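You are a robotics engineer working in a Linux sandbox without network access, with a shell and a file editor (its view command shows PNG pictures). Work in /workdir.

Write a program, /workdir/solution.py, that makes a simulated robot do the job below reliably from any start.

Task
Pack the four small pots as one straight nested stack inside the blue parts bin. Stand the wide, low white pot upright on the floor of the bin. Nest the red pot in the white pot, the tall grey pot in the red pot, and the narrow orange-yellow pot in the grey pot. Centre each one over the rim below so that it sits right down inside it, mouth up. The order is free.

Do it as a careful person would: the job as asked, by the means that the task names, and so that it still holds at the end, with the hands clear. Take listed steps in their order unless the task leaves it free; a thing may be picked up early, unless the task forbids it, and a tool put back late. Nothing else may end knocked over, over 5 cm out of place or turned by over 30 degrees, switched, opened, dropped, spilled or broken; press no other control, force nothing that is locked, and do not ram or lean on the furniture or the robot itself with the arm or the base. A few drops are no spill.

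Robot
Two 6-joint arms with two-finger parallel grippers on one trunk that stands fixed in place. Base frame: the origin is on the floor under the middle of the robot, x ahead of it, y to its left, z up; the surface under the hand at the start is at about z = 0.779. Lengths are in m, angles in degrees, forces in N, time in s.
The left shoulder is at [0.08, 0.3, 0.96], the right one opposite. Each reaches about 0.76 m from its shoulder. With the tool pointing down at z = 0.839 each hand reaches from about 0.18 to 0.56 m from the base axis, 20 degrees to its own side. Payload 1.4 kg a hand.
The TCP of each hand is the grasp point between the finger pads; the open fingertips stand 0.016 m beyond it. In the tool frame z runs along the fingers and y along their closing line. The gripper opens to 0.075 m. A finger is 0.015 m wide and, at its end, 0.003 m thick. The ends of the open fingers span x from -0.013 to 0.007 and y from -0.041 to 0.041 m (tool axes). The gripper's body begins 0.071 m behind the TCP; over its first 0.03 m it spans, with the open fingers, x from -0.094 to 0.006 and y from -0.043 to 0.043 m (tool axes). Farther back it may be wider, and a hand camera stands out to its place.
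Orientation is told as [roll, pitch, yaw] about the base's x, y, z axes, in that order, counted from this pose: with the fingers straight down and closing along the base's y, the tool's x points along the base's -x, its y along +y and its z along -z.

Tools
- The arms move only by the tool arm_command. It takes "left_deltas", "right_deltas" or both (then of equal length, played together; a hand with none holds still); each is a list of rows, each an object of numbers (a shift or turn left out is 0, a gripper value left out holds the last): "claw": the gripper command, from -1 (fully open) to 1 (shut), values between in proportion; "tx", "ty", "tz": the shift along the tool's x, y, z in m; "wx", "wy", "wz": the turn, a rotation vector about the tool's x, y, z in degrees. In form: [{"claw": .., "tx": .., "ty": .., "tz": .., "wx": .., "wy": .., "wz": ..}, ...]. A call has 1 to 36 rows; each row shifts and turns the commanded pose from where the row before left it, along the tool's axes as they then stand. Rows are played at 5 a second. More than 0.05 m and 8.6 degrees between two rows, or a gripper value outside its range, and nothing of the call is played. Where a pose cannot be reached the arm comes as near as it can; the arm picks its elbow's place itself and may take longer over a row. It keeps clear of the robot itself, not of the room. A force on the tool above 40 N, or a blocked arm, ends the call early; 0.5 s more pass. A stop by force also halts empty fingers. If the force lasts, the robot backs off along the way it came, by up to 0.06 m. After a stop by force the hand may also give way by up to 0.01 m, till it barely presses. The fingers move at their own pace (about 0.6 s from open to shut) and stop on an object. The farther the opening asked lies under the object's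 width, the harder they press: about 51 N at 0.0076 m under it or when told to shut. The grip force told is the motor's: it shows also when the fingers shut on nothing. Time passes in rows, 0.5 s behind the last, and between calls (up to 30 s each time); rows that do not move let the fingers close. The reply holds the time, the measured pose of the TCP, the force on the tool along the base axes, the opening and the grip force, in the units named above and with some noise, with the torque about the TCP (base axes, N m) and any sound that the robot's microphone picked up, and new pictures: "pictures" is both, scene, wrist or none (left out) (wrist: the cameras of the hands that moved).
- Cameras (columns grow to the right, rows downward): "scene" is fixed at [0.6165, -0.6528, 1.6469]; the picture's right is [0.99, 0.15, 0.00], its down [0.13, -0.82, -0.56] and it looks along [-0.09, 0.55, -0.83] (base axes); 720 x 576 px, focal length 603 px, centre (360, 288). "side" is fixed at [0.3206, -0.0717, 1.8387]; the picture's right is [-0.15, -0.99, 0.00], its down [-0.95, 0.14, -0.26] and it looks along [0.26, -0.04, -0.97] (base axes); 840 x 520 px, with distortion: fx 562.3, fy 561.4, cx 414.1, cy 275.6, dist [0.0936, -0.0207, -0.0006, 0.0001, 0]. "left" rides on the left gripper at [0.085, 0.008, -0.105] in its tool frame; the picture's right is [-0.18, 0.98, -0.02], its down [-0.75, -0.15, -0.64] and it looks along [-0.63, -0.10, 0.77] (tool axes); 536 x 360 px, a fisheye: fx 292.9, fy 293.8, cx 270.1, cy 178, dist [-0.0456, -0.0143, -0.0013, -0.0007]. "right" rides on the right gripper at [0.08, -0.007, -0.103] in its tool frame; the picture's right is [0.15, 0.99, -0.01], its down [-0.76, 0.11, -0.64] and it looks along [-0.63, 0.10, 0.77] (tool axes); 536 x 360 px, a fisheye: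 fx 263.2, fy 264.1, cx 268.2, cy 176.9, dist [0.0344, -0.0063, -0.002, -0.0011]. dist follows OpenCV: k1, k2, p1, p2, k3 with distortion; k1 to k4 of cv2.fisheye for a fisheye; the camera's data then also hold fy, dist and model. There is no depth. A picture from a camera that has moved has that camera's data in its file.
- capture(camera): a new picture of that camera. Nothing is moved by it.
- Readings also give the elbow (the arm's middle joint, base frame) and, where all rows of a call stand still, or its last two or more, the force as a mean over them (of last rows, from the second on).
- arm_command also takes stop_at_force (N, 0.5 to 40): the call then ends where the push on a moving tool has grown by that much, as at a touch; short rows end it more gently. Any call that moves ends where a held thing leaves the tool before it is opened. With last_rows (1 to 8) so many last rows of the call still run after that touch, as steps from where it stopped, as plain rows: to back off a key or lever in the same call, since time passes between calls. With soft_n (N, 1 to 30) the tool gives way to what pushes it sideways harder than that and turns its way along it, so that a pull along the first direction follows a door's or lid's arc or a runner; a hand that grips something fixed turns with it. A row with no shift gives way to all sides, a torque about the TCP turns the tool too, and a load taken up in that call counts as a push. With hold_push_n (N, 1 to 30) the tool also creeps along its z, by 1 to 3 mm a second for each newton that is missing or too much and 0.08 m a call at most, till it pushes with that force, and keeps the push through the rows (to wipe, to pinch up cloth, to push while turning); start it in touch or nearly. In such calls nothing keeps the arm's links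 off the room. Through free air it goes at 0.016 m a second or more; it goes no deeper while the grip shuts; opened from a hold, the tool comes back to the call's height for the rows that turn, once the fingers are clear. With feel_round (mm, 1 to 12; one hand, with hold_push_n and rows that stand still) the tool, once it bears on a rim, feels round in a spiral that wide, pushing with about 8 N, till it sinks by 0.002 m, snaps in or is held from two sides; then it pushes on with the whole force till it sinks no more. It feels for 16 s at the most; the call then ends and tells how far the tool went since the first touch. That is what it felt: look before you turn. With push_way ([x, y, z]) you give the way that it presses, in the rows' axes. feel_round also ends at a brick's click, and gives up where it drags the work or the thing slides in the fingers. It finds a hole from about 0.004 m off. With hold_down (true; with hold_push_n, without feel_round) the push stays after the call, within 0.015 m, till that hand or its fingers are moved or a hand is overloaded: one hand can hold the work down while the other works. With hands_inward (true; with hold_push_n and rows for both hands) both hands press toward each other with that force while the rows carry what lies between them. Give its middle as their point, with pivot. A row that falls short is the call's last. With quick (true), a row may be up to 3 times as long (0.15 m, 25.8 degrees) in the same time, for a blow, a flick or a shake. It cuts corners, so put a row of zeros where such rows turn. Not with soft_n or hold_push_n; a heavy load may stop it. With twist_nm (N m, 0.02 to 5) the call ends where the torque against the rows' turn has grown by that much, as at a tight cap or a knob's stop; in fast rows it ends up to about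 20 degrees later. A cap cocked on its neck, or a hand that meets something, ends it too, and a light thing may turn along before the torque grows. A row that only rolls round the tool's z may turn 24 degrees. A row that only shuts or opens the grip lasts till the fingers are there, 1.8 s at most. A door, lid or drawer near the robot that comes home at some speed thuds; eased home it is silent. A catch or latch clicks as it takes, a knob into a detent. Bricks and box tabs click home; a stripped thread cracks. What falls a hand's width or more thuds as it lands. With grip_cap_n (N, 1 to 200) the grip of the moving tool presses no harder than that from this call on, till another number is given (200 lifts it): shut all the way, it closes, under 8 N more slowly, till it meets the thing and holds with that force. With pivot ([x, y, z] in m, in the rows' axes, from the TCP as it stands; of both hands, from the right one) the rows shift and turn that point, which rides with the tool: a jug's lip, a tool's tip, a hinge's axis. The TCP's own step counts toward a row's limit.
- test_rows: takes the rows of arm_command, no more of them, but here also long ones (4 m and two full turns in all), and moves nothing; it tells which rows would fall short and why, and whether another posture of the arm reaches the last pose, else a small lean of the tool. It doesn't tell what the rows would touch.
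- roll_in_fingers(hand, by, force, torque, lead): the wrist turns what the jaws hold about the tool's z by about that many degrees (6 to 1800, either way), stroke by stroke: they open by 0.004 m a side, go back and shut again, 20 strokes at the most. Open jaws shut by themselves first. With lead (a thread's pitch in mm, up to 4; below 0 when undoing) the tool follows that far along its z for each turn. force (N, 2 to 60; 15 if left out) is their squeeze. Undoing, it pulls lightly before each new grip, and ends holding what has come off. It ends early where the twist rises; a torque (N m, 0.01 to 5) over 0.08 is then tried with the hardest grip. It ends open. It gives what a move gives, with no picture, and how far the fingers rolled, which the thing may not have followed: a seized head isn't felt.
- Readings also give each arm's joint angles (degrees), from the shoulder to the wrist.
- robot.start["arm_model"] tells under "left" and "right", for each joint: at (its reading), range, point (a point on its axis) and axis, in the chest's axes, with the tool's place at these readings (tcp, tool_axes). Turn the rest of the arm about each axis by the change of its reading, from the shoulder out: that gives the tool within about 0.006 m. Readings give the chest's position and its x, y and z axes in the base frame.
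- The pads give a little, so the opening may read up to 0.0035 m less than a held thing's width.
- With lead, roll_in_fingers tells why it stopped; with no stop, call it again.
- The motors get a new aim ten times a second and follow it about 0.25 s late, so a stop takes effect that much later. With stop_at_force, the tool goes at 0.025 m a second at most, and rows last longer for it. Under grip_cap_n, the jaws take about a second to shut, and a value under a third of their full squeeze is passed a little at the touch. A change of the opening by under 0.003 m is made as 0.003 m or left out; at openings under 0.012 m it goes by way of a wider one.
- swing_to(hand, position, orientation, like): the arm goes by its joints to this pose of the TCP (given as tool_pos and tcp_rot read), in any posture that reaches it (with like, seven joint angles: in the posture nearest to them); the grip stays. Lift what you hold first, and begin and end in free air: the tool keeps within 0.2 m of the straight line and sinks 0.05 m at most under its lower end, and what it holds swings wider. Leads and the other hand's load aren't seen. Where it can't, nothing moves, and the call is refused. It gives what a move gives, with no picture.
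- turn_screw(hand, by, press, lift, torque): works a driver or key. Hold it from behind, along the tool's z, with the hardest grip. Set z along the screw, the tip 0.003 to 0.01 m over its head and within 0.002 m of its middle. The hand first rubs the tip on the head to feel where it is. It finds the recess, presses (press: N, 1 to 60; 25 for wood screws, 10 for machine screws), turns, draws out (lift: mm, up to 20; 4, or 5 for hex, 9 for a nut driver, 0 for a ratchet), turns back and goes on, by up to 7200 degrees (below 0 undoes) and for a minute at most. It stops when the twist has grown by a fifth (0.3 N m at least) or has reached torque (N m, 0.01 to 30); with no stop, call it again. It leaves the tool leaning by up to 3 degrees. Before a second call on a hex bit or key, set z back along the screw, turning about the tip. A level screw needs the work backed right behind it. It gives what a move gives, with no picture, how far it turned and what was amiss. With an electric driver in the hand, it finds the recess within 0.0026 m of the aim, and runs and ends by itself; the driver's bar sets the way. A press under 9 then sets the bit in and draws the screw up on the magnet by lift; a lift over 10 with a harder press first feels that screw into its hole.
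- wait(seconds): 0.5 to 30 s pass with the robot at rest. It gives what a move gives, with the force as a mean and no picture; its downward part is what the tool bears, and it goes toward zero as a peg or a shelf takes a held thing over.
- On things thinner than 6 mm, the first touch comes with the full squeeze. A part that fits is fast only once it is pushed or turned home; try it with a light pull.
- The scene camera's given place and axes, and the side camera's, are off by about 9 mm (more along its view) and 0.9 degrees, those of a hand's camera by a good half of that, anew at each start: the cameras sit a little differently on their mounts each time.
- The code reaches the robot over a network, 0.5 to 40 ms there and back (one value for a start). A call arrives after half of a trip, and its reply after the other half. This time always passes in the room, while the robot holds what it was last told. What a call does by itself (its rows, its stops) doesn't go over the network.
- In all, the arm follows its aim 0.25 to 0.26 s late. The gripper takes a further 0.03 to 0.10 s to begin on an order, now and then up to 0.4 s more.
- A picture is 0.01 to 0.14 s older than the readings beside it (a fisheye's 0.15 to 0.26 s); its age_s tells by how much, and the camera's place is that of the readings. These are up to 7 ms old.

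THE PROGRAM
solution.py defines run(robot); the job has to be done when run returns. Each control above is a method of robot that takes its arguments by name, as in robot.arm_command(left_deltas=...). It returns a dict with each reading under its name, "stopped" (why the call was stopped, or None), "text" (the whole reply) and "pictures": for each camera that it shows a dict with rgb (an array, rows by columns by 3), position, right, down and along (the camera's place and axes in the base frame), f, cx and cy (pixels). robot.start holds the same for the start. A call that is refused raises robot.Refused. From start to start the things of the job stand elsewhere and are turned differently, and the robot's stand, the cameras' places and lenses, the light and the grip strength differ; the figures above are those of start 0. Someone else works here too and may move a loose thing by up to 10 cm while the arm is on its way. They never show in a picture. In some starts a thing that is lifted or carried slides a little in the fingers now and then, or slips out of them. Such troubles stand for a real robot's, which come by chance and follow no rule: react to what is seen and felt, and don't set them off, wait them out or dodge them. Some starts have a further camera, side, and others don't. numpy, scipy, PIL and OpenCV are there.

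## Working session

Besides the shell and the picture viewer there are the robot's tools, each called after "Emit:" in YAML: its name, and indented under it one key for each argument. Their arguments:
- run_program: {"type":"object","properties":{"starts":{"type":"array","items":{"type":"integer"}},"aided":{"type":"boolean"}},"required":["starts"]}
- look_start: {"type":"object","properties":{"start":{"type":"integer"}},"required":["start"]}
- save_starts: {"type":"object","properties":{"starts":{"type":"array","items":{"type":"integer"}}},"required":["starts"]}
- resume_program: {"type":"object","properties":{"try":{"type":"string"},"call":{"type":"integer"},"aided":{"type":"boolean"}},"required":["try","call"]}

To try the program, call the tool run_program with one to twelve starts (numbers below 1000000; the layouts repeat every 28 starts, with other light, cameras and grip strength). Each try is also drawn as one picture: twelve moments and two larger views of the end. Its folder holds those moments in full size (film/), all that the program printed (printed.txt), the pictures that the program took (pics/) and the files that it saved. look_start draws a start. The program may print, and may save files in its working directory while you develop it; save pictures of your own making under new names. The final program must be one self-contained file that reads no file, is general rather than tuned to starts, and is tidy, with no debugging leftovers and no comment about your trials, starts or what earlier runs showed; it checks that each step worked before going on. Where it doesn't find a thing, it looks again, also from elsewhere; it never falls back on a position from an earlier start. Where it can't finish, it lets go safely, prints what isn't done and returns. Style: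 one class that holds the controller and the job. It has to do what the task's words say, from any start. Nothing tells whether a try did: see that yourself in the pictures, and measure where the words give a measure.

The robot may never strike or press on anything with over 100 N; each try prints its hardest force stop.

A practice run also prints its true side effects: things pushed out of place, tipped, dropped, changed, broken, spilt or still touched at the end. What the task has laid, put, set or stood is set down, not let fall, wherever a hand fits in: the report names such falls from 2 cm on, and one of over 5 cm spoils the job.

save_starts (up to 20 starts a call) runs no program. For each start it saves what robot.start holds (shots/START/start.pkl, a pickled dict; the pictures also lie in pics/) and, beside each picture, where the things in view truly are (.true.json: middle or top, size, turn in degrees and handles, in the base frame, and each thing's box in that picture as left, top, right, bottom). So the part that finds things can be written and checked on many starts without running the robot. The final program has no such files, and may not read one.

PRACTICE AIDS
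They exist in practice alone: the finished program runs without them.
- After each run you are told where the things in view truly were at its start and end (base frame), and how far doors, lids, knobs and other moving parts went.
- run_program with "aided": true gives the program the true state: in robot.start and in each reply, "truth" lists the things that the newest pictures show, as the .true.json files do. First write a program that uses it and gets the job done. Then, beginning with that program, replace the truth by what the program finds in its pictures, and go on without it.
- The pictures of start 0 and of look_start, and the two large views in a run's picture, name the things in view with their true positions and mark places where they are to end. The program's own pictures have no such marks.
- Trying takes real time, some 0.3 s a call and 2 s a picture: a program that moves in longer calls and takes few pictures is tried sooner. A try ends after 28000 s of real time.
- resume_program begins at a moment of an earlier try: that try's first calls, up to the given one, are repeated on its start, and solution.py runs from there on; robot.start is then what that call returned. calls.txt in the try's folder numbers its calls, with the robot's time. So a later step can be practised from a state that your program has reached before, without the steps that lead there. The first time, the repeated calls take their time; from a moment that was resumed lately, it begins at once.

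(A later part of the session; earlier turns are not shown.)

```bash
cd /workdir && grep -v -e settle -e ' fit ' runs/022_start93/log.txt | cut -c1-200 | awk -F'[# ]' '$2>=95 && $2<=150'
```

```text
#99 LOOK 17 ('scene', 'right', 'left') inspect step
#102   chk bin sc+ ri+ le+ err [-13.1  -4.9  -1. ] tilt 0.0/0
#102 gauge red [ 0. -2.  0.] [142 146 150 148 146 144 140 137 129 114 104  96  91  90  88  88  85  81  80  81  76  74  77  75  71  67  65  61]
#102   chk red sc+ ri+ le. err [-12.8  -3.6   0.7] tilt 0.4/0
#102 TELL RESULT -0.002 red est [0.1 0.4 3.8] true [0. 0. 4.] tilt 0 0 rel -12.0 white [0.513, -0.434, 0.818] F [1.0, 0.2, 1.1] w 0.075 q [-59. -40. 130.  50.  -0.  -1.]
#103 LOOK 18 ('scene', 'left', 'right') survey step
#106   chk bin sc+ le+ ri+ err [-13.9  -4.3  -1. ] tilt 0.0/0
#106   chk orange sc+ le. ri+ err [-17.1  -8.4   0.6] tilt 0.0/0
#106 find grey [ 0.     0.     1.     0.414 -0.75   0.79 ] 1.6209937447783864 0.5904447734481908
#106   chk grey sc+ le+ ri+ err [-19.5  -4.4   0.9] tilt 0.0/0
#106 edge 3.368852470548002 -52.0 0.4832048214427385 deepest 0.42989919534955956
#106 plan grey right final tilt 43 side -1 tipx 4 gcost 0.4 pick 0.7 total 0.8 direct 0.8
#107 LOOK 19 ('right', 'scene') approach pick
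#109   chk grey ri+ sc+ err [-18.9  -4.6   0.7] tilt 0.0/0
#110 LOOK 20 ('right',) approach pick
#111   chk grey ri+ err [-18.7  -1.9   0.8] tilt 0.0/0
#117 LOOK 21 ('right', 'scene') watch pick
#119   chk bin ri. sc+ err [-14.   -3.8  -0.6] tilt 0.0/0
#119   chk red ri. sc+ err [-13.1  -3.1   0.9] tilt 0.4/0
#119   chk grey ri+ sc+ err [-18.8  -4.7   0.6] tilt 0.2/1
#119 TELL lifted grey est [ -85.6 -309.6    5.6] true [ -80. -308.    6.] tilt 1 0 rel 1.0 red [0.513, -0.434, 0.832] F [2.0, -1.4, -1.3] w 0.0051 q [-54.  38.  75.  20.   3.   8.]
#119 finish 0 0.0 cost 0.15637983261311278
#120 SETBACK stopped in row 8 (right hand): the held thing left the tool; the commanded pose is now the measured one
#125 LOOK 22 ('scene', 'right', 'left') inspect step
#128   chk bin sc+ ri+ le+ err [-13.2  -5.5  -0.5] tilt 0.0/0
#128 gauge red [ 0. -2.  0.] [147 151 154 154 153 147 146 143 130 117 108 100  94  93  90  89  86  83  81  83  80  79  81  77  75  72  69  66]
#128   chk red sc+ ri+ le. err [-12.9  -4.5   1.2] tilt 0.4/0
#128 TELL RESULT -0.002 red est [0.1 0.5 3.9] true [0. 0. 4.] tilt 0 0 rel -12.0 white [0.513, -0.434, 0.818] F [-0.4, 0.4, 0.4] w 0.075 q [-59. -40. 130.  50.  -0.  -1.]
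#129 LOOK 23 ('scene', 'left', 'right') survey step
#132   chk bin sc+ le+ ri+ err [-14.   -4.7  -0.5] tilt 0.0/0
#132   chk orange sc+ le. ri+ err [-17.4  -9.    1.1] tilt 0.0/0
#132 find grey [ 0.     0.     1.     0.986 -0.394  0.79 ] 0.34224002923315755 0.3294294844924843
#132 find grey [ 0.999  0.     0.038  0.254 -0.55   0.821] 0.7203210296446947 0.3666698106433114
#132 find grey [ 0.977  0.208  0.038  0.258 -0.566  0.821] 0.8984038041023672 0.3437518499798
#132 find grey [-0.977 -0.208  0.038  0.362 -0.538  0.821] 1.097161293999234 0.25933066255782916
#132   chk grey sc+ le+ ri+ err [-16.3  -2.5   0.9] tilt 87.8/88
#132 edge 3.390242787827079 -52.0 0.4862048214427386 deepest 0.42989919534955956
#132 plan grey right final tilt 37 side 1 tipx 1 gcost 0.2 pick 1.2 total 1.4 direct 1.4
#133 LOOK 24 ('right', 'scene') approach pick
#135   chk grey ri+ sc+ err [-17.2  -3.    1.7] tilt 87.8/88
#136 LOOK 25 ('right',) approach pick
#137   chk grey ri+ err [-17.2  -1.7   2. ] tilt 87.8/88
#141 LOOK 26 ('right', 'scene') watch pick
#143   chk bin ri. sc+ err [-14.3  -4.7   0.3] tilt 0.0/0
#143   chk red ri. sc+ err [-13.6  -4.1   2. ] tilt 0.5/0
#143   chk grey riX sc+ err [-16.5  -2.5  -0.9] tilt 83.8/84
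#143 TELL lifted grey est [-190.8 -113.4  -18.7] true [-188. -115.  -16.] tilt 84 0 rel 4.0 red [0.513, -0.434, 0.832] F [1.8, 0.6, -3.7] w 0.0024 q [-83.  20. 150. -38. -55.  80.]
#143 finish 0 0.0 cost 0.25367519321902104
#144 LOOK 27 ('right', 'scene', 'left') watch enter
#147   chk bin ri+ sc+ le+ err [-13.5  -3.7   0. ] tilt 0.0/0
#147   chk red ri. sc+ le. err [-13.4  -3.8   1.7] tilt 0.5/0
#147   chk grey ri+ sc+ leX err [-14.2  -4.7  -0.4] tilt 1.3/1
```

```bash
cd /workdir && cat > exp/v1.py <<'EOF'
import glob,collections,re,sys
C=collections.defaultdict(collections.Counter)
for d in sorted(glob.glob('runs/0[12]*_start*')):
    if d[5:8] not in sys.argv[1:]: continue
    try: L=open(d+'/log.txt').read().split('\n')
    except: continue
    for l in L:
        w=l.split()
        if len(w)>2 and w[1]=='LOOK': ctx=w[-2]+'/'+w[-1]
        if len(w)>2 and w[1]=='chk':
            v=''.join(x[0].replace('l','h').replace('r','h')+x[2] for x in w[3:8] if len(x)==3 and x[2] in'+X.')
            C[ctx+(' bin' if w[2]=='bin' else '')][v]+=1
for k,c in C.items():
    print(k,sum(c.values()),[(a,n) for a,n in c.most_common() if 'X' in a or '+' not in a])
EOF
python3 exp/v1.py 018 019 020 021 022
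```

```text
survey/step bin 219 [('sXh+h+', 1)]
survey/step 514 [('s+s+hXh+', 21), ('s+hXh+', 15), ('s+s+h+hX', 13), ('s+h+hX', 13), ('s+sXh+h+', 6), ('sXsXhXhX', 4), ('s+s+hXhX', 3), ('sXsXh+h+', 3), ('sXhXhX', 3), ('s+s+h.hX', 2), ('sXs+h+h.', 1), ('sXh+h.', 1), ('s+hXhX', 1), ('sXh+h+', 1), ('s+h.hX', 1), ('s+hXh.', 1), ('sXh.hX', 1)]
approach/pick 411 [('hXsX', 4), ('h+sXs.', 2), ('hXsXsX', 2), ('h.', 2), ('h+s+sX', 1), ('h+sXs+', 1), ('hXsXs.', 1), ('hXs+', 1), ('hX', 1)]
trouble/watch bin 157 []
trouble/watch 277 [('h.s+sXh.', 8), ('h+s+sXh+', 5), ('h+s+sXh.', 2), ('h.s.s.', 1), ('h+s+s.hX', 1), ('h+s+s+hX', 1)]
inspect/step bin 231 [('sXh+h+', 1), ('s+h+hX', 1)]
inspect/step 231 [('s+h+hX', 8), ('s+s.h+hX', 6), ('s+s+h+hX', 5)]
trouble/enter bin 38 []
trouble/enter 81 [('h.sXs.h.', 5), ('h.sXsXh.', 5), ('h.s.s.h.', 2), ('h+s+sXh+', 1), ('h.s+sXh.', 1), ('h+s+s.hX', 1)]
approach/drag 121 [('h+s+sX', 2), ('hXsXsX', 1)]
survey/experiment bin 24 []
survey/experiment 102 [('s+s+hXh+', 9), ('s+s+h+hX', 5), ('sXsXh+h+', 4), ('sXsXh+h.', 4), ('s+s+hXhX', 3), ('s+sXh+hX', 1), ('sXsXhXh.', 1), ('sXsXhXhX', 1), ('sXs+h+h+', 1)]
watch/pick bin 142 [('hXs+', 5), ('h+sX', 1), ('h.sX-.', 1)]
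watch/pick 246 [('h.s.', 3), ('h+s+sX', 1), ('h+sXs.', 1), ('hXs+', 1)]
watch/stand bin 76 [('hXs+', 5), ('h+sX', 3), ('hXs+s+', 1)]
watch/stand 89 [('h.s.', 12)]
watch/enter bin 161 [('h.sXh+', 2), ('hXs+h+', 1)]
watch/enter 322 [('h.s.h.', 12), ('h+s+hX', 9), ('h.s+sXh+', 2), ('h+s+s.hX', 1), ('h+s+s+hX', 1), ('h+sXh+', 1), ('h.s+hX', 1)]
enter/transfer bin 35 []
enter/transfer 70 [('h.sXs.h.', 2), ('h.s.s.h.', 2), ('h+s+sXh+', 1), ('h+sXs.h.', 1), ('h+s+sXhX', 1)]
enter/enter bin 39 [('hXs+h+', 3)]
enter/enter 78 [('h.s.h.', 9), ('h+sXh.', 2), ('h+s+hX', 1)]
```

```bash
cd /workdir && cat /tmp/b8a.txt /tmp/b8b.txt | tr -d ',' | cut -c1-170
```

```text
011_start1 0 [] yaw 0 3.4/3.7 2.5/2.5 2.7/2.7 2.2/2.2 2.3/2.3 [[7 -3 -1] [7 0 -1] [6 -2 -2] [6 -1 -2]] 13s
011_start1 1 [] yaw 1 2.8/2.8 1.6/1.6 2.1/2.1 1.4/1.4 1.4/1.4 [[5 -3 -1] [6 0 -2] [5 -2 -2] [5 -2 -2]] 10s
011_start11 0 [] yaw 1 3.7/3.7 2.8/2.8 2.6/2.6 2.8/2.8 2.0/2.0 [[-4 1 2] [-3 1 1] [-3 1 2] [-6 1 2]] 13s
011_start11 1 [] yaw 0 2.7/2.7 1.8/1.8 2.0/2.0 1.9/1.9 1.2/1.2 [[-3 1 3] [-2 1 3] [-1 1 3] [-4 3 4]] 10s
011_start2 0 [] yaw -0 2.7/3.3 2.8/2.8 1.5/1.5 2.3/2.3 1.2/1.2 [[0 -3 2] [0 0 2] [-2 -1 2] [-2 -1 2]] 13s
011_start2 1 ['white'] yaw 0 2.3/2.3 2.0/2.0 0.8 1.5/1.5  [None [0 0 2] [-3 -1 2] [-4 -1 2]] 9s
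011_start35 0 [] yaw 0 2.9/2.9 3.0/3.0 1.5/1.5 1.8/1.8 1.3/1.3 [[4 4 1] [2 1 0] [2 1 1] [3 4 0]] 11s
011_start35 1 ['white'] yaw -0 1.4/0.6 2.1/2.1 1.0/1.0 1.1/1.1  [None [7 8 -3] [8 9 -2] [7 15 -3]] 8s
011_start5 0 [] yaw -0 3.3/3.1 3.2/3.2 2.2/2.2 2.6/2.6 2.9/2.9 [[4 -4 4] [0 -3 4] [1 -5 4] [4 -5 4]] 12s
011_start5 1 [] yaw 0 2.4/2.5 2.4/2.4 1.7/1.7 1.7/1.7 2.1/2.1 [[4 -2 2] [4 -1 1] [4 -2 1] [4 -2 1]] 9s
011_start8 0 [] yaw 0 3.0/3.4 2.2/2.2 2.6/2.6 2.7/2.7 2.4/2.4 [[3 1 -1] [3 0 -1] [4 1 -1] [3 1 -2]] 13s
011_start8 1 [] yaw 0 2.3/2.4 1.3/1.3 2.0/2.0 1.9/1.9 1.8/1.8 [[3 0 -1] [3 0 -2] [4 1 -1] [4 1 -2]] 9s
012_start13 0 [] yaw 1 3.7/3.4 3.2/3.2 2.2/2.2 2.4/2.4 2.1/2.1 [[-1 -3 3] [4 -2 3] [3 -1 4] [-2 -1 4]] 13s
012_start13 1 [] yaw 1 2.7/2.7 2.3/2.3 1.5/1.5 1.5/1.5 1.3/1.3 [[-5 -4 3] [2 -2 3] [0 -2 4] [-5 -3 4]] 10s
012_start15 0 [] yaw 0 3.7/3.6 3.1/3.1 2.6/2.6 2.6/2.6 2.6/2.6 [[3 2 3] [3 1 2] [4 1 2] [2 3 2]] 12s
012_start15 1 [] yaw 0 2.8/2.8 2.2/2.2 1.9/1.9 1.8/1.8 1.8/1.8 [[2 2 2] [4 1 2] [5 1 2] [1 2 1]] 9s
012_start17 0 [] yaw -0 3.2/3.3 1.9/1.9 2.2/2.2 2.1/2.1 2.8/2.8 [[6 1 -1] [6 0 -1] [5 1 -1] [6 1 -1]] 14s
012_start17 1 [] yaw -0 2.4/2.4 1.1/1.1 1.8/1.8 1.2/1.2 2.0/2.0 [[6 -1 -2] [4 -2 -2] [4 -2 -1] [5 -3 -2]] 11s
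012_start2 0 [] yaw 0 2.7/3.2 2.8/2.8 1.5/1.5 2.3/2.3 1.2/1.2 [[-2 -5 2] [-3 -2 2] [-7 -3 2] [-6 -6 2]] 12s
012_start2 1 ['white'] yaw 0 2.3/2.3 1.9/1.9 0.8 1.6/1.6  [None [-1 0 -1] [-3 -1 0] [-5 -1 -1]] 10s
012_start21 0 [] yaw -0 3.8/3.8 2.7/2.7 2.4/2.4 2.4/2.4 2.2/2.2 [[6 -2 5] [4 -2 5] [4 -3 5] [5 -3 4]] 12s
012_start21 1 [] yaw -0 2.8/2.8 1.9/1.9 1.7/1.7 1.5/1.5 1.3/1.3 [[3 -2 4] [2 -2 3] [2 -2 4] [3 -3 3]] 9s
012_start4 0 [] yaw -1 3.3/3.2 3.1/3.1 1.8/1.8 2.2/2.2 2.1/2.2 [[13 -14 -1] [-5 -14 -2] [-2 -18 -1] [10 -21 -1]] 12s
012_start4 1 [] yaw -1 2.6/2.6 2.2/2.2 1.9/1.9 1.5/1.5 1.6/1.6 [[7 -10 2] [0 -11 1] [2 -12 3] [7 -13 2]] 9s
018_start16 0 [] yaw 1 3.3/3.3 3.1/3.1 2.1/2.1 2.3/2.3 2.3/2.3 [[-5 2 4] [-6 1 3] [-6 1 4] [-6 3 3]] 12s
018_start16 1 [] yaw 0 2.3/2.3 2.3/2.3 1.4/1.4 1.5/1.5 1.5/1.5 [[-5 0 3] [-7 0 3] [-7 0 3] [-6 1 3]] 10s
018_start25 0 [] yaw 0 3.3/3.3 3.3/3.3 1.2/1.2 2.5/2.5 1.7/1.4 [[-10 -2 5] [-7 -2 5] [-7 -1 5] [-10 -2 5]] 14s
018_start25 1 [] yaw 1 1.8/1.8 2.4/2.4 0.6 1.6/1.6 1.0/1.0 [[-24 8 8] [-16 3 8] [-14 5 7] [-21 9 8]] 11s
018_start4 0 [] yaw -2 3.3/3.1 3.0/3.0 1.8/1.8 2.3/2.2 2.1/2.0 [[16 -14 -2] [-5 -15 -2] [-1 -19 -1] [12 -22 -1]] 12s
018_start4 1 [] yaw -1 2.6/2.6 2.2/2.2 1.9/1.9 1.6/1.6 1.6/1.6 [[7 -9 1] [1 -11 1] [3 -12 2] [7 -13 2]] 10s
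018_start57 0 [] yaw 1 3.7/3.4 2.4/2.4 2.6/2.7 1.9 2.3/2.3 [[8 -6 -1] [7 -3 -1] [6 -4 -1] [6 -3 -1]] 13s
018_start57 1 ['grey'] yaw 1 2.8/2.8 1.6/1.6 2.0/2.0  1.5/1.4 [[7 -3 -1] [9 0 -1] None [7 -1 -2]] 10s
018_start59 0 [] yaw -0 2.9/2.7 3.1/3.1 2.2/2.2 2.4/2.4 1.6/1.6 [[15 8 5] [11 3 4] [11 2 4] [14 5 4]] 13s
018_start59 1 [] yaw -0 2.3/2.3 2.3/2.3 1.3/1.3 1.5/1.5 0.8/0.8 [[15 5 5] [14 3 5] [14 2 5] [14 3 5]] 11s
018_start63 0 [] yaw 0 2.7/2.7 2.9/2.9 1.3/1.3 1.9/1.9 1.5/1.5 [[5 -1 5] [2 2 4] [2 1 5] [3 0 4]] 13s
018_start63 1 [] yaw 1 1.7/1.7 2.1/2.1 0.8 1.1/1.1 0.7 [[6 4 4] [7 7 3] [6 7 4] [6 6 3]] 9s
020_start104 0 [] yaw -1 3.4/3.3 2.9/2.9 2.5/2.5 2.7/2.8 2.4/2.4 [[1 -3 1] [-6 -2 1] [-5 -2 1] [-1 -5 0]] 13s
020_start104 1 [] yaw -1 2.4/2.5 2.0/2.0 1.7/1.8 1.9/1.9 1.6/1.6 [[0 -5 0] [-8 -5 0] [-6 -5 0] [0 -9 0]] 9s
020_start110 0 [] yaw 1 3.3/3.3 2.5/2.5 2.2/2.2 2.1/2.1 2.3/2.3 [[-1 -3 -1] [0 1 -1] [-2 1 -1] [-3 -1 -1]] 14s
020_start110 1 [] yaw 0 2.5/2.5 1.7/1.7 1.7/1.7 1.3/1.3 1.6/1.6 [[-2 -4 -2] [-2 1 -2] [-4 0 -2] [-4 -2 -2]] 10s
020_start26 0 [] yaw 1 3.6/3.6 2.5/2.5 2.4/2.4 2.2/2.2 1.7/1.7 [[4 -1 1] [6 3 1] [4 3 1] [3 1 0]] 13s
020_start26 1 ['white'] yaw 1 2.7/2.7 1.6/1.6 1.8/1.8 1.4/1.4  [None [10 7 1] [4 8 1] [0 6 0]] 10s
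020_start85 0 [] yaw 1 2.9/3.0 2.5/2.5 2.7/2.7 2.1/2.1 2.2/2.2 [[4 1 4] [7 6 3] [5 6 3] [2 5 3]] 13s
020_start85 1 [] yaw 0 2.8/2.8 1.6/1.6 2.0/2.0 1.2/1.2 1.3/1.3 [[8 -4 1] [8 -1 1] [8 -3 1] [6 -3 1]] 10s
020_start88 0 [] yaw -0 3.7/3.7 3.1/3.1 2.3/2.3 2.4/2.4 2.3/2.3 [[7 -5 -1] [4 -5 -1] [5 -6 1] [8 -6 0]] 14s
020_start88 1 [] yaw -0 2.8/2.8 2.2/2.2 1.8/1.8 1.6/1.6 1.4/1.4 [[5 -7 0] [1 -5 0] [2 -7 1] [5 -8 0]] 10s
020_start99 0 [] yaw -0 3.5/3.6 3.1/3.1 2.8/2.8 2.7/2.7 2.2/2.2 [[4 -1 5] [3 -1 5] [3 -2 5] [3 -1 5]] 13s
020_start99 1 [] yaw -0 2.7/2.7 2.2/2.2 2.2/2.2 1.9/1.9 1.3/1.3 [[3 0 5] [4 -1 5] [5 -2 5] [3 -1 5]] 10s
022_start24 1 [] yaw -1 2.3/2.3 2.3/2.3 1.4/1.4 1.2/1.2 1.5/1.5 [[3 2 2] [-1 0 1] [1 0 2] [2 0 1]] 10s
022_start89 1 [] yaw 0 2.6/2.3 2.3/2.3 1.4/1.4 1.7/1.7 1.5/1.5 [[6 -4 4] [5 -3 3] [5 -4 3] [6 -4 3]] 9s
022_start91 1 [] yaw -0 0.6/1.0 1.9/1.9 1.2/1.2 1.3/1.3 1.1/1.1 [[-2 26 -5] [5 16 -5] [6 19 -4] [1 25 -5]] 9s
011_start10 0 [] yaw 1 3.8/3.8 3.2/3.2 2.1/2.0 2.7/2.7 1.7/1.7 [[0 2 3] [4 -1 3] [4 1 4] [1 3 4]] 12s
011_start10 1 [] yaw 1 2.8/2.8 2.3/2.3 1.5/1.5 1.9/1.9 0.9/0.9 [[-1 3 3] [4 0 3] [4 2 4] [0 4 4]] 9s
011_start12 0 [] yaw -0 3.3/3.3 2.4/2.4 2.5/2.5 1.8/1.9 2.3/2.3 [[1 -2 -1] [-1 -2 -1] [-2 -4 -1] [0 -3 -1]] 13s
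011_start12 1 [] yaw -0 2.4/2.4 1.5/1.5 1.9/1.9 1.1/1.1 1.4/1.4 [[5 -4 -2] [1 -6 -2] [0 -8 -2] [4 -7 -2]] 9s
011_start3 0 [] yaw -0 3.4/3.4 3.2/3.2 1.9/1.9 2.7/2.7 1.4/1.4 [[14 0 6] [7 1 5] [8 -1 6] [12 0 5]] 14s
011_start3 1 [] yaw -0 2.4/2.4 2.3/2.3 1.2/1.2 1.9/1.9 0.7 [[15 -5 6] [8 -3 6] [8 -6 6] [13 -7 6]] 10s
011_start4 0 [] yaw -1 3.3/3.1 3.1/3.1 1.8/1.8 2.2/2.2 2.1/2.2 [[14 -14 -1] [-3 -14 -1] [0 -17 0] [11 -21 0]] 12s
011_start4 1 [] yaw -1 2.5/2.6 2.2/2.2 1.8/1.9 1.5/1.5 1.6/1.6 [[8 -10 2] [1 -11 1] [3 -12 3] [7 -13 2]] 9s
011_start6 0 [] yaw 1 3.1/3.7 2.7/2.7 1.9/1.9 2.2/2.2 2.0/2.0 [[2 3 1] [5 2 1] [5 2 1] [2 2 1]] 13s
011_start6 1 [] yaw 1 2.2/2.2 1.9/1.9 1.3/1.3 1.3/1.3 1.2/1.2 [[-1 2 3] [5 3 3] [4 1 3] [0 2 3]] 10s
011_start9 0 [] yaw 0 2.8/2.8 2.4/2.4 1.3/1.0 2.1/2.1 2.0/2.0 [[3 9 -5] [-2 7 -5] [-1 6 -5] [-1 6 -5]] 12s
011_start9 1 [] yaw 0 2.2/2.2 1.5/1.5 0.7/0.7 1.2/1.2 1.3/1.3 [[9 6 -7] [4 2 -7] [5 1 -7] [6 2 -8]] 9s
012_start14 0 [] yaw -0 3.5/3.4 3.2/3.2 1.8/1.9 2.7/2.7 2.1/2.1 [[3 -6 4] [0 -5 4] [0 -5 4] [1 -6 4]] 13s
012_start14 1 [] yaw 0 2.8/2.8 2.4/2.4 1.4/1.4 1.9/1.9 1.2/1.2 [[3 2 2] [3 0 2] [4 1 2] [2 2 1]] 9s
012_start16 0 [] yaw 1 3.3/2.4 3.1/3.1 2.2/2.2 2.3/2.3 2.4/2.4 [[-6 1 5] [-6 1 5] [-7 1 5] [-7 3 4]] 12s
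012_start16 1 [] yaw 0 2.3/2.3 2.3/2.3 1.5/1.5 1.5/1.5 1.6/1.6 [[-6 0 5] [-7 0 5] [-8 1 5] [-7 2 4]] 9s
012_start19 0 [] yaw 0 3.9/3.9 2.8/2.8 1.7/1.7 2.0/2.0 2.4/2.4 [[0 -7 6] [-1 1 5] [-2 -3 6] [-3 -3 5]] 12s
012_start19 1 [] yaw 0 2.4/2.9 2.1/2.1 1.1/1.1 1.1/1.1 1.4/1.4 [[-1 -3 5] [-1 1 4] [0 -4 4] [-2 -3 4]] 9s
012_start20 0 [] yaw 1 3.0/2.9 2.9/2.9 2.2/2.2 2.5/2.5 2.3/2.3 [[4 2 2] [3 0 2] [2 -1 2] [4 2 2]] 11s
012_start20 1 [] yaw 1 2.6/2.4 2.0/2.0 1.6/1.6 1.7/1.7 1.4/1.4 [[2 1 4] [0 1 4] [0 0 4] [2 1 3]] 9s
012_start22 0 [] yaw -1 3.1/3.1 3.0/3.0 1.5/1.5 1.9/2.0 2.0/2.0 [[-6 -2 6] [-8 -1 5] [-6 -4 6] [-7 -3 5]] 12s
012_start22 1 [] yaw -1 1.1/1.4 2.1/2.1 0.8 1.2/1.2 1.3/1.3 [[-9 -1 5] [-9 -1 4] [-7 -6 5] [-8 -4 4]] 9s
012_start9 0 [] yaw 0 2.4/2.8 2.4/2.4 1.3/1.3 2.0/2.0 1.9/2.0 [[0 6 -3] [-4 3 -3] [-3 2 -3] [-2 3 -3]] 12s
012_start9 1 [] yaw 0 2.2/2.2 1.5/1.5 0.7/0.7 1.2/1.2 1.2/1.3 [[9 5 -8] [3 1 -8] [4 0 -8] [6 1 -8]] 9s
018_start24 0 [] yaw -0 2.8/3.2 3.1/3.1 2.2/2.2 1.9/1.9 2.5/2.5 [[3 5 2] [1 3 2] [3 4 2] [3 4 2]] 12s
018_start24 1 [] yaw -1 1.9/2.7 2.4/2.4 1.5/1.5 1.2/1.2 1.6/1.6 [[8 1 1] [2 -2 0] [4 -2 0] [5 -3 0]] 9s
018_start26 0 [] yaw 1 3.6/3.6 2.5/2.5 2.4/2.4 2.3/2.3 1.7/1.7 [[6 0 1] [8 3 1] [6 2 1] [4 2 0]] 12s
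018_start26 1 ['white'] yaw 1 2.7/2.7 1.6/1.6 1.8/1.8 1.5/1.5  [None [11 7 1] [6 8 1] [2 7 1]] 10s
018_start56 0 [] yaw -1 3.6/3.2 2.4/2.5 2.7/2.7 2.1/2.1 2.0/1.9 [[6 -3 2] [5 -2 2] [6 -1 2] [5 -3 2]] 13s
018_start56 1 [] yaw -1 2.7/2.7 1.6/1.6 2.0/2.0 1.2/1.2 1.2/1.2 [[5 -2 3] [5 -2 3] [6 -2 3] [6 -2 3]] 10s
018_start58 0 [] yaw -0 3.1/3.1 3.0/3.0 1.5/1.5 1.9/1.9 1.6/1.6 [[3 -3 1] [6 -4 1] [6 -3 1] [3 -3 0]] 14s
018_start58 1 [] yaw -0 2.2/2.2 2.1/2.1 0.8 1.1/1.1 0.8/0.9 [[-1 -3 0] [5 -3 0] [4 -2 0] [0 -3 -1]] 11s
018_start61 0 [] yaw -0 3.3/3.3 3.2/3.2 1.8/1.8 2.5/2.5 2.5/2.4 [[8 -5 4] [7 -4 4] [8 -5 4] [9 -5 4]] 13s
018_start61 1 [] yaw -0 2.7/2.7 2.3/2.3 1.2/1.2 1.7/1.7 1.6/1.6 [[7 -5 5] [8 -4 4] [8 -4 5] [9 -5 4]] 9s
020_start100 0 [] yaw 0 2.9/2.9 3.1/3.1 2.0/2.0 2.5/2.5 2.6/2.6 [[-6 1 4] [-7 1 3] [-7 1 4] [-7 1 3]] 14s
020_start100 1 [] yaw -0 2.1/2.1 2.2/2.2 1.5/1.5 1.6/1.6 1.7/1.7 [[-2 -4 3] [-8 -3 3] [-7 -4 3] [-2 -5 3]] 10s
020_start108 0 [] yaw -1 3.0/3.3 3.2/3.2 2.1/2.1 2.0/2.0 2.5/2.5 [[3 0 0] [-2 1 -1] [-2 -1 -1] [0 -2 -1]] 13s
020_start108 1 [] yaw -0 2.6/2.5 2.4/2.4 1.5/1.5 1.3/1.3 1.6/1.6 [[1 5 -1] [-2 3 -1] [-1 3 -1] [0 1 -2]] 10s
020_start24 0 [] yaw -1 3.6/3.6 3.2/3.2 2.2/2.2 1.9/1.9 2.4/2.4 [[4 2 1] [2 0 1] [4 1 1] [3 0 0]] 13s
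020_start24 1 [] yaw -2 2.3/2.3 2.3/2.3 1.4/0.6 1.2/1.1 1.5/1.6 [[-3 -5 4] [-3 -5 4] [-2 -4 4] [-5 -5 4]] 10s
020_start84 0 [] yaw -1 3.6/3.3 2.5/2.5 2.7/2.7 2.1/2.1 2.7/2.7 [[2 0 4] [-2 -2 4] [0 -1 4] [2 -3 4]] 14s
020_start84 1 [] yaw -1 2.7/2.6 1.6/1.6 2.0/2.0 1.3/1.3 1.8/1.8 [[4 0 4] [1 -5 4] [4 -3 4] [5 -4 4]] 10s
020_start86 0 [] yaw 0 2.9/2.9 2.7/2.7 1.0/1.0 2.6/2.6 1.8/1.8 [[5 -2 1] [7 -2 1] [7 0 1] [5 -2 1]] 14s
020_start86 1 [] yaw 0 2.5/2.5 1.9/1.9 0.4 1.7/1.8 1.0/1.0 [[2 -2 -2] [6 -1 -2] [5 1 -2] [2 -1 -2]] 11s
020_start98 0 [] yaw 1 3.0/3.6 3.2/3.2 1.7/1.6 2.5/2.5 2.2/2.2 [[0 3 1] [0 2 1] [1 3 1] [-1 5 1]] 13s
020_start98 1 [] yaw 0 2.9/2.9 2.4/2.4 1.3/1.3 1.7/1.7 1.3/1.3 [[-1 2 1] [0 0 1] [1 0 1] [-1 3 0]] 10s
022_start104 1 [] yaw -1 2.4/2.6 2.0/2.0 1.8/1.8 1.9/1.9 1.6/1.6 [[0 -4 1] [-6 -4 1] [-5 -4 1] [0 -7 1]] 10s
022_start26 1 ['white'] yaw 1 2.7/2.7 1.6/1.6 1.8/1.8 1.4/1.4  [None [9 7 1] [4 8 1] [0 6 1]] 10s
022_start90 1 [] yaw 0 2.7/2.7 2.1/2.1 1.3/1.3 1.3/1.3 1.1/1.1 [[1 2 3] [7 3 3] [6 3 3] [2 3 3]] 10s
022_start92 1 [] yaw 0 2.2/2.2 1.3/1.3 2.0/2.0 1.6/1.6 2.0/2.0 [[0 -2 -1] [-6 -2 -2] [-3 -2 -2] [0 -2 -2]] 10s
022_start94 1 [] yaw 1 2.9/2.9 2.4/2.4 1.5/1.5 1.9/1.9 1.4/1.4 [[0 0 0] [4 -2 0] [4 2 1] [-1 2 0]] 9s
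```

```bash
cd /workdir && grep -B8 -A2 -E "chk (white|red|grey|orange) (le|ri)\. err" runs/0{18,19,20,21,22}*/log.txt | grep -v settle | cut -c1-200; grep -A1 -E "chk (white|red|grey|orange) (le|ri)\. sc\. (le\. |ri\. )?err" runs/022*/log.txt | grep -v -e settle -e '^--' | cut -c1-170 | head -60
```

```text
runs/018_start56/log.txt-#102 fit right grey 0.76 106 0.71
runs/018_start56/log.txt-#102 fit scene grey 0.65 59 0.64
runs/018_start56/log.txt-#102 fit side grey 0.67 23 0.37
runs/018_start56/log.txt-#102   chk grey ri+ sc+ si+ err [-4.2 -7.5  3.9] tilt 0.0/0
runs/018_start56/log.txt-#104 LOOK 17 ('right',) approach pick
runs/018_start56/log.txt:#105   chk grey ri. err [-4.2 -7.5  3.9] tilt 0.0/0
runs/018_start56/log.txt-#105 SETBACK the grey pot is no longer where it was
--
runs/020_start84/log.txt-#95 LOOK 16 ('right', 'scene', 'side') approach pick
runs/020_start84/log.txt-#98 fit right grey 0.76 106 0.71
runs/020_start84/log.txt-#98 fit scene grey 0.83 40 0.44
runs/020_start84/log.txt-#98 fit side grey 0.82 42 0.74
runs/020_start84/log.txt-#98   chk grey ri+ sc+ si+ err [-5.5 -5.8  4.3] tilt 0.0/0
runs/020_start84/log.txt-#99 LOOK 17 ('right',) approach pick
runs/020_start84/log.txt:#100   chk grey ri. err [-5.5 -5.8  4.3] tilt 0.0/0
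runs/020_start84/log.txt-#100 SETBACK the grey pot is no longer where it was
runs/022_start104/log.txt:#169   chk red le. sc. ri. err [ 3.4 -0.7  1.8] tilt 0.5/0
runs/022_start104/log.txt-#169 fit left grey 0.73 52 0.48
runs/022_start24/log.txt:#42   chk white le. sc. err [ 6.6 -6.7  4.4] tilt 0.3/1
runs/022_start24/log.txt:#42   chk white le. sc. err [ 6.6 -6.7  4.4] tilt 0.3/1
runs/022_start24/log.txt-#42 SETBACK the white pot has slid in the fingers
runs/022_start24/log.txt:#78   chk white le. sc. err [ 6.3 -4.5  5.3] tilt 0.1/2
runs/022_start24/log.txt:#78   chk white le. sc. err [ 6.3 -4.5  5.3] tilt 0.1/2
runs/022_start24/log.txt-#78 SETBACK the white pot has slid in the fingers
runs/022_start24/log.txt:#113   chk white le. sc. err [ 5.  -7.   4.1] tilt 0.4/1
runs/022_start24/log.txt:#113   chk white le. sc. err [ 5.  -7.   4.1] tilt 0.4/1
runs/022_start24/log.txt-#113 SETBACK the white pot has slid in the fingers
runs/022_start24/log.txt:#147   chk white le. sc. err [ 6.3 -8.1  3.2] tilt 0.5/2
runs/022_start24/log.txt:#147   chk white le. sc. err [ 6.3 -8.1  3.2] tilt 0.5/2
runs/022_start24/log.txt-#147 SETBACK the white pot has slid in the fingers
runs/022_start24/log.txt:#183   chk white le. sc. err [ 7.3 -7.   2.9] tilt 0.9/2
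runs/022_start24/log.txt:#183   chk white le. sc. err [ 7.3 -7.   2.9] tilt 0.9/2
runs/022_start24/log.txt-#183 SETBACK the white pot has slid in the fingers
runs/022_start24/log.txt:#218   chk white le. sc. err [ 6.1 -5.1  2.4] tilt 0.1/1
runs/022_start24/log.txt:#218   chk white le. sc. err [ 6.1 -5.1  2.4] tilt 0.1/1
runs/022_start24/log.txt-#218 SETBACK the white pot has slid in the fingers
runs/022_start24/log.txt:#277   chk white ri. sc. le. err [ 2.2 -4.9  0.8] tilt 0.0/0
runs/022_start24/log.txt-#277 fit right red 0.85 145 0.83
runs/022_start24/log.txt:#284   chk white ri. sc. le. err [ 2.3 -5.3  0.9] tilt 0.0/0
runs/022_start24/log.txt-#284 fit right red 0.6 89 0.51
runs/022_start24/log.txt:#290   chk white ri. sc. le. err [ 2.6 -6.   0.8] tilt 0.0/0
runs/022_start24/log.txt-#290 fit right red 0.79 39 0.22
runs/022_start24/log.txt:#321   chk red ri. sc. le. err [ 2.7 -6.   1.1] tilt 0.2/0
runs/022_start24/log.txt-#321 fit right grey 0.67 67 0.61
runs/022_start24/log.txt:#327   chk red ri. sc. le. err [ 2.2 -6.1  1.1] tilt 0.2/0
runs/022_start24/log.txt-#327 fit right grey 0.8 67 0.61
runs/022_start24/log.txt:#335   chk red ri. sc. le. err [-0.7 -9.5  1. ] tilt 0.2/0
runs/022_start24/log.txt-#335 fit right grey 0.79 66 0.6
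runs/022_start24/log.txt:#340   chk red ri. sc. le. err [ 0.1 -9.8  1. ] tilt 0.2/0
runs/022_start24/log.txt-#340 fit right grey 0.76 68 0.61
runs/022_start24/log.txt:#345   chk red ri. sc. le. err [ 0.  -9.9  0.9] tilt 0.2/0
runs/022_start24/log.txt-#345 fit right grey 0.79 68 0.61
runs/022_start24/log.txt:#349   chk red ri. sc. le. err [-1.  -9.   0.9] tilt 0.2/0
runs/022_start24/log.txt-#349 fit right grey 0.79 66 0.6
runs/022_start24/log.txt:#355   chk red ri. sc. le. err [-0.1 -9.1  0.9] tilt 0.2/0
runs/022_start24/log.txt-#355 fit right grey 0.81 68 0.61
runs/022_start24/log.txt:#361   chk red ri. sc. le. err [-0.3 -9.2  0.8] tilt 0.2/0
runs/022_start24/log.txt-#361 fit right grey 0.8 68 0.61
runs/022_start24/log.txt:#367   chk red ri. sc. le. err [ -1.3 -10.3   0.8] tilt 0.2/0
runs/022_start24/log.txt-#367 fit right grey 0.81 66 0.6
runs/022_start24/log.txt:#373   chk red ri. sc. le. err [ -0.3 -10.4   0.8] tilt 0.2/0
runs/022_start24/log.txt-#373 fit right grey 0.78 68 0.61
runs/022_start24/log.txt:#381   chk red ri. sc. le. err [ 0.8 -7.8 -0.3] tilt 0.2/2
runs/022_start24/log.txt-#381 fit right grey 0.77 54 0.49
runs/022_start26/log.txt:#123   chk red ri. sc. err [4.7 7.1 2.1] tilt 0.4/0
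runs/022_start26/log.txt-#123 fit right grey 0.82 62 0.56
runs/022_start26/log.txt:#140   chk red ri. sc. le. err [5.8 7.7 1.8] tilt 0.5/0
runs/022_start26/log.txt-#140 fit right grey 0.77 57 0.51
runs/022_start89/log.txt:#126   chk red ri. sc. le. err [ 6.6 -6.9  1.6] tilt 0.0/0
runs/022_start89/log.txt-#126 fit right grey 0.81 58 0.53
runs/022_start89/log.txt:#132   chk red ri. sc. le. err [ 6.6 -7.   1.6] tilt 0.0/0
runs/022_start89/log.txt-#132 fit right grey 0.83 58 0.53
runs/022_start89/log.txt:#138   chk red ri. sc. le. err [ 5.8 -5.2  1.7] tilt 0.0/1
runs/022_start89/log.txt-#138 fit right grey 0.78 55 0.51
runs/022_start94/log.txt:#182   chk grey le. sc. err [-12.9  10.9   6.6] tilt 0.5/1
runs/022_start94/log.txt-#182 fit left orange 0.82 132 0.78
```

```bash
cd /workdir && grep -v -e settle runs/022_start89/log.txt | cut -c1-200 | awk -F'[# ]' '$2>=108 && $2<=140' | grep -e LOOK -e TELL -e plan; grep -v -e settle runs/022_start24/log.txt | cut -c1-200 | awk -F'[# ]' '$2>=300 && $2<=350' | grep -e LOOK -e TELL -e plan; cat exp/d1.py
```

```text
#113 LOOK 21 ('right', 'scene') watch pick
#115 TELL lifted grey est [  56.2 -206.6    3.4] true [  62. -205.    4.] tilt 1 0 rel -16.0 red [0.631, 0.099, 0.817] F [1.4, 1.1, -3.9] w 0.0047 q [ 15.  50.  77. -15.   5.   2.]
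#116 LOOK 22 ('right', 'scene', 'left') watch enter
#123 LOOK 23 ('right', 'scene', 'left') watch enter
#129 LOOK 24 ('right', 'scene', 'left') watch enter
#134 TELL hover grey est [-2.4 -1.8 68.9] true [ 1. -3. 69.] tilt 1 0 rel -1.0 red [0.631, 0.099, 0.817] F [-3.5, -2.2, -1.9] w 0.0043 q [34. 56. 50.  8.  8.  2.]
#135 LOOK 25 ('right', 'scene', 'left') enter enter
#138 TELL entered grey est [-0.4 -2.1 48.4] true [ 1. -2. 49.] tilt 1 1 rel 0.0 red [0.632, 0.098, 0.817] F [-0.3, 0.0, 1.4] w 0.0043 q [34. 57. 53.  4.  8.  2.]
#139 TELL down grey est [-0.5 -0.1 23.8] true [ 0.  0. 24.] tilt 1 0 rel 0.0 red [0.634, 0.097, 0.817] F [1.0, 1.6, 2.4] w 0.0043 q [34. 58. 57. -1.  8.  2.]
#301 plan grey right final tilt 69 side -1 tipx 15 gcost 2.5 pick 3.6 total 4.0 direct 4.0
#302 LOOK 60 ('right', 'scene') approach pick
#307 LOOK 61 ('right',) approach pick
#315 LOOK 62 ('right', 'scene') watch pick
#317 TELL lifted grey est [169.5 -95.1  -0.9] true [178. -96.  -3.] tilt 8 0 rel -11.0 red [0.585, -0.003, 0.831] F [-0.8, -0.6, -2.0] w 0.0017 q [16. 63. 49. -2. 10.  8.]
#318 LOOK 63 ('right', 'scene', 'left') watch enter
#324 LOOK 64 ('right', 'scene', 'left') watch enter
#331 TELL hover grey est [-0.9  0.3 74.3] true [ 2. -3. 74.] tilt 1 0 rel 12.0 red [0.585, -0.003, 0.831] F [-0.8, -0.2, -0.8] w 0.0017 q [ 24.  27.  98. -18.  -7.   7.]
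#332 LOOK 65 ('right', 'scene', 'left') enter enter
#335 TELL entered grey est [ 9.9  3.1 68.6] true [ 8. -2. 69.] tilt 2 0 rel 11.0 red [0.588, 0.0, 0.831] F [0.0, -0.3, 3.7] w 0.0017 q [ 24.  28. 100. -24.  -7.   7.]
#337 LOOK 66 ('right', 'scene', 'left') watch enter
#342 LOOK 67 ('right', 'scene', 'left') watch enter
#345 TELL hover grey est [-0.   0.  75.2] true [-1. -6. 76.] tilt 1 0 rel 12.0 red [0.587, 0.0, 0.831] F [-2.1, -1.7, -1.2] w 0.0017 q [ 24.  26.  99. -20.  -7.   7.]
#346 LOOK 68 ('right', 'scene', 'left') enter enter
#349 TELL entered grey est [ 7.3  3.  68.1] true [ 5. -2. 70.] tilt 2 0 rel 11.0 red [0.588, -0.001, 0.831] F [0.7, -0.7, 3.6] w 0.0017 q [ 24.  27. 102. -27.  -7.   7.]
"""full hand view(s) with the outlines before (red) and after (green) the fit"""
import sys; sys.path[:0]=['exp']
from rp import *
tiles=[]; Z=1.8
for a in sys.argv[1:]:
    run,k=a.split(':'); p,views,T=load(run,int(k)); n=p.move.name; v=views[0]
    im=cv2.resize(v.image[...,::-1].astype(np.uint8),None,fx=Z,fy=Z,interpolation=cv2.INTER_CUBIC)
    for col in((0,0,255),(0,255,0)):
        for m in [n]+p.stack[-1:]+['bin']:
            e=p.outline(v,m)
            for q in project(v,p.eye(v),apply(p.pose(m),p.scale(m)*e.points)): cv2.circle(im,tuple(np.round((q+.5)*Z-.5).astype(int).tolist()),1,col,-1)
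        print(a,'pot in tool',(np.linalg.inv(p.tool(v.name))@p.pose(n))[:3,3]*1e3,'scale',p.scale(n))
        if col[1]: break
        if p.carries(p.move): p.look=lambda *c:views; print(p.follow_stack(views,(.001,)),p.follow_held(views,p.move))
        else: p.unsettle(n,.006); p.confirm(views,n)
    tiles.append(im[::-1,::-1])
tiles+=[0*tiles[0]]*(len(tiles)%2)
cv2.imwrite('v/a.png',np.vstack([np.hstack(tiles[i:i+2]) for i in range(0,len(tiles),2)]))
```

```bash
cd /workdir && python3 exp/d1.py 022_start89:22 022_start89:24 022_start24:63 022_start24:64 >/dev/null
```

```text
(no output)
```

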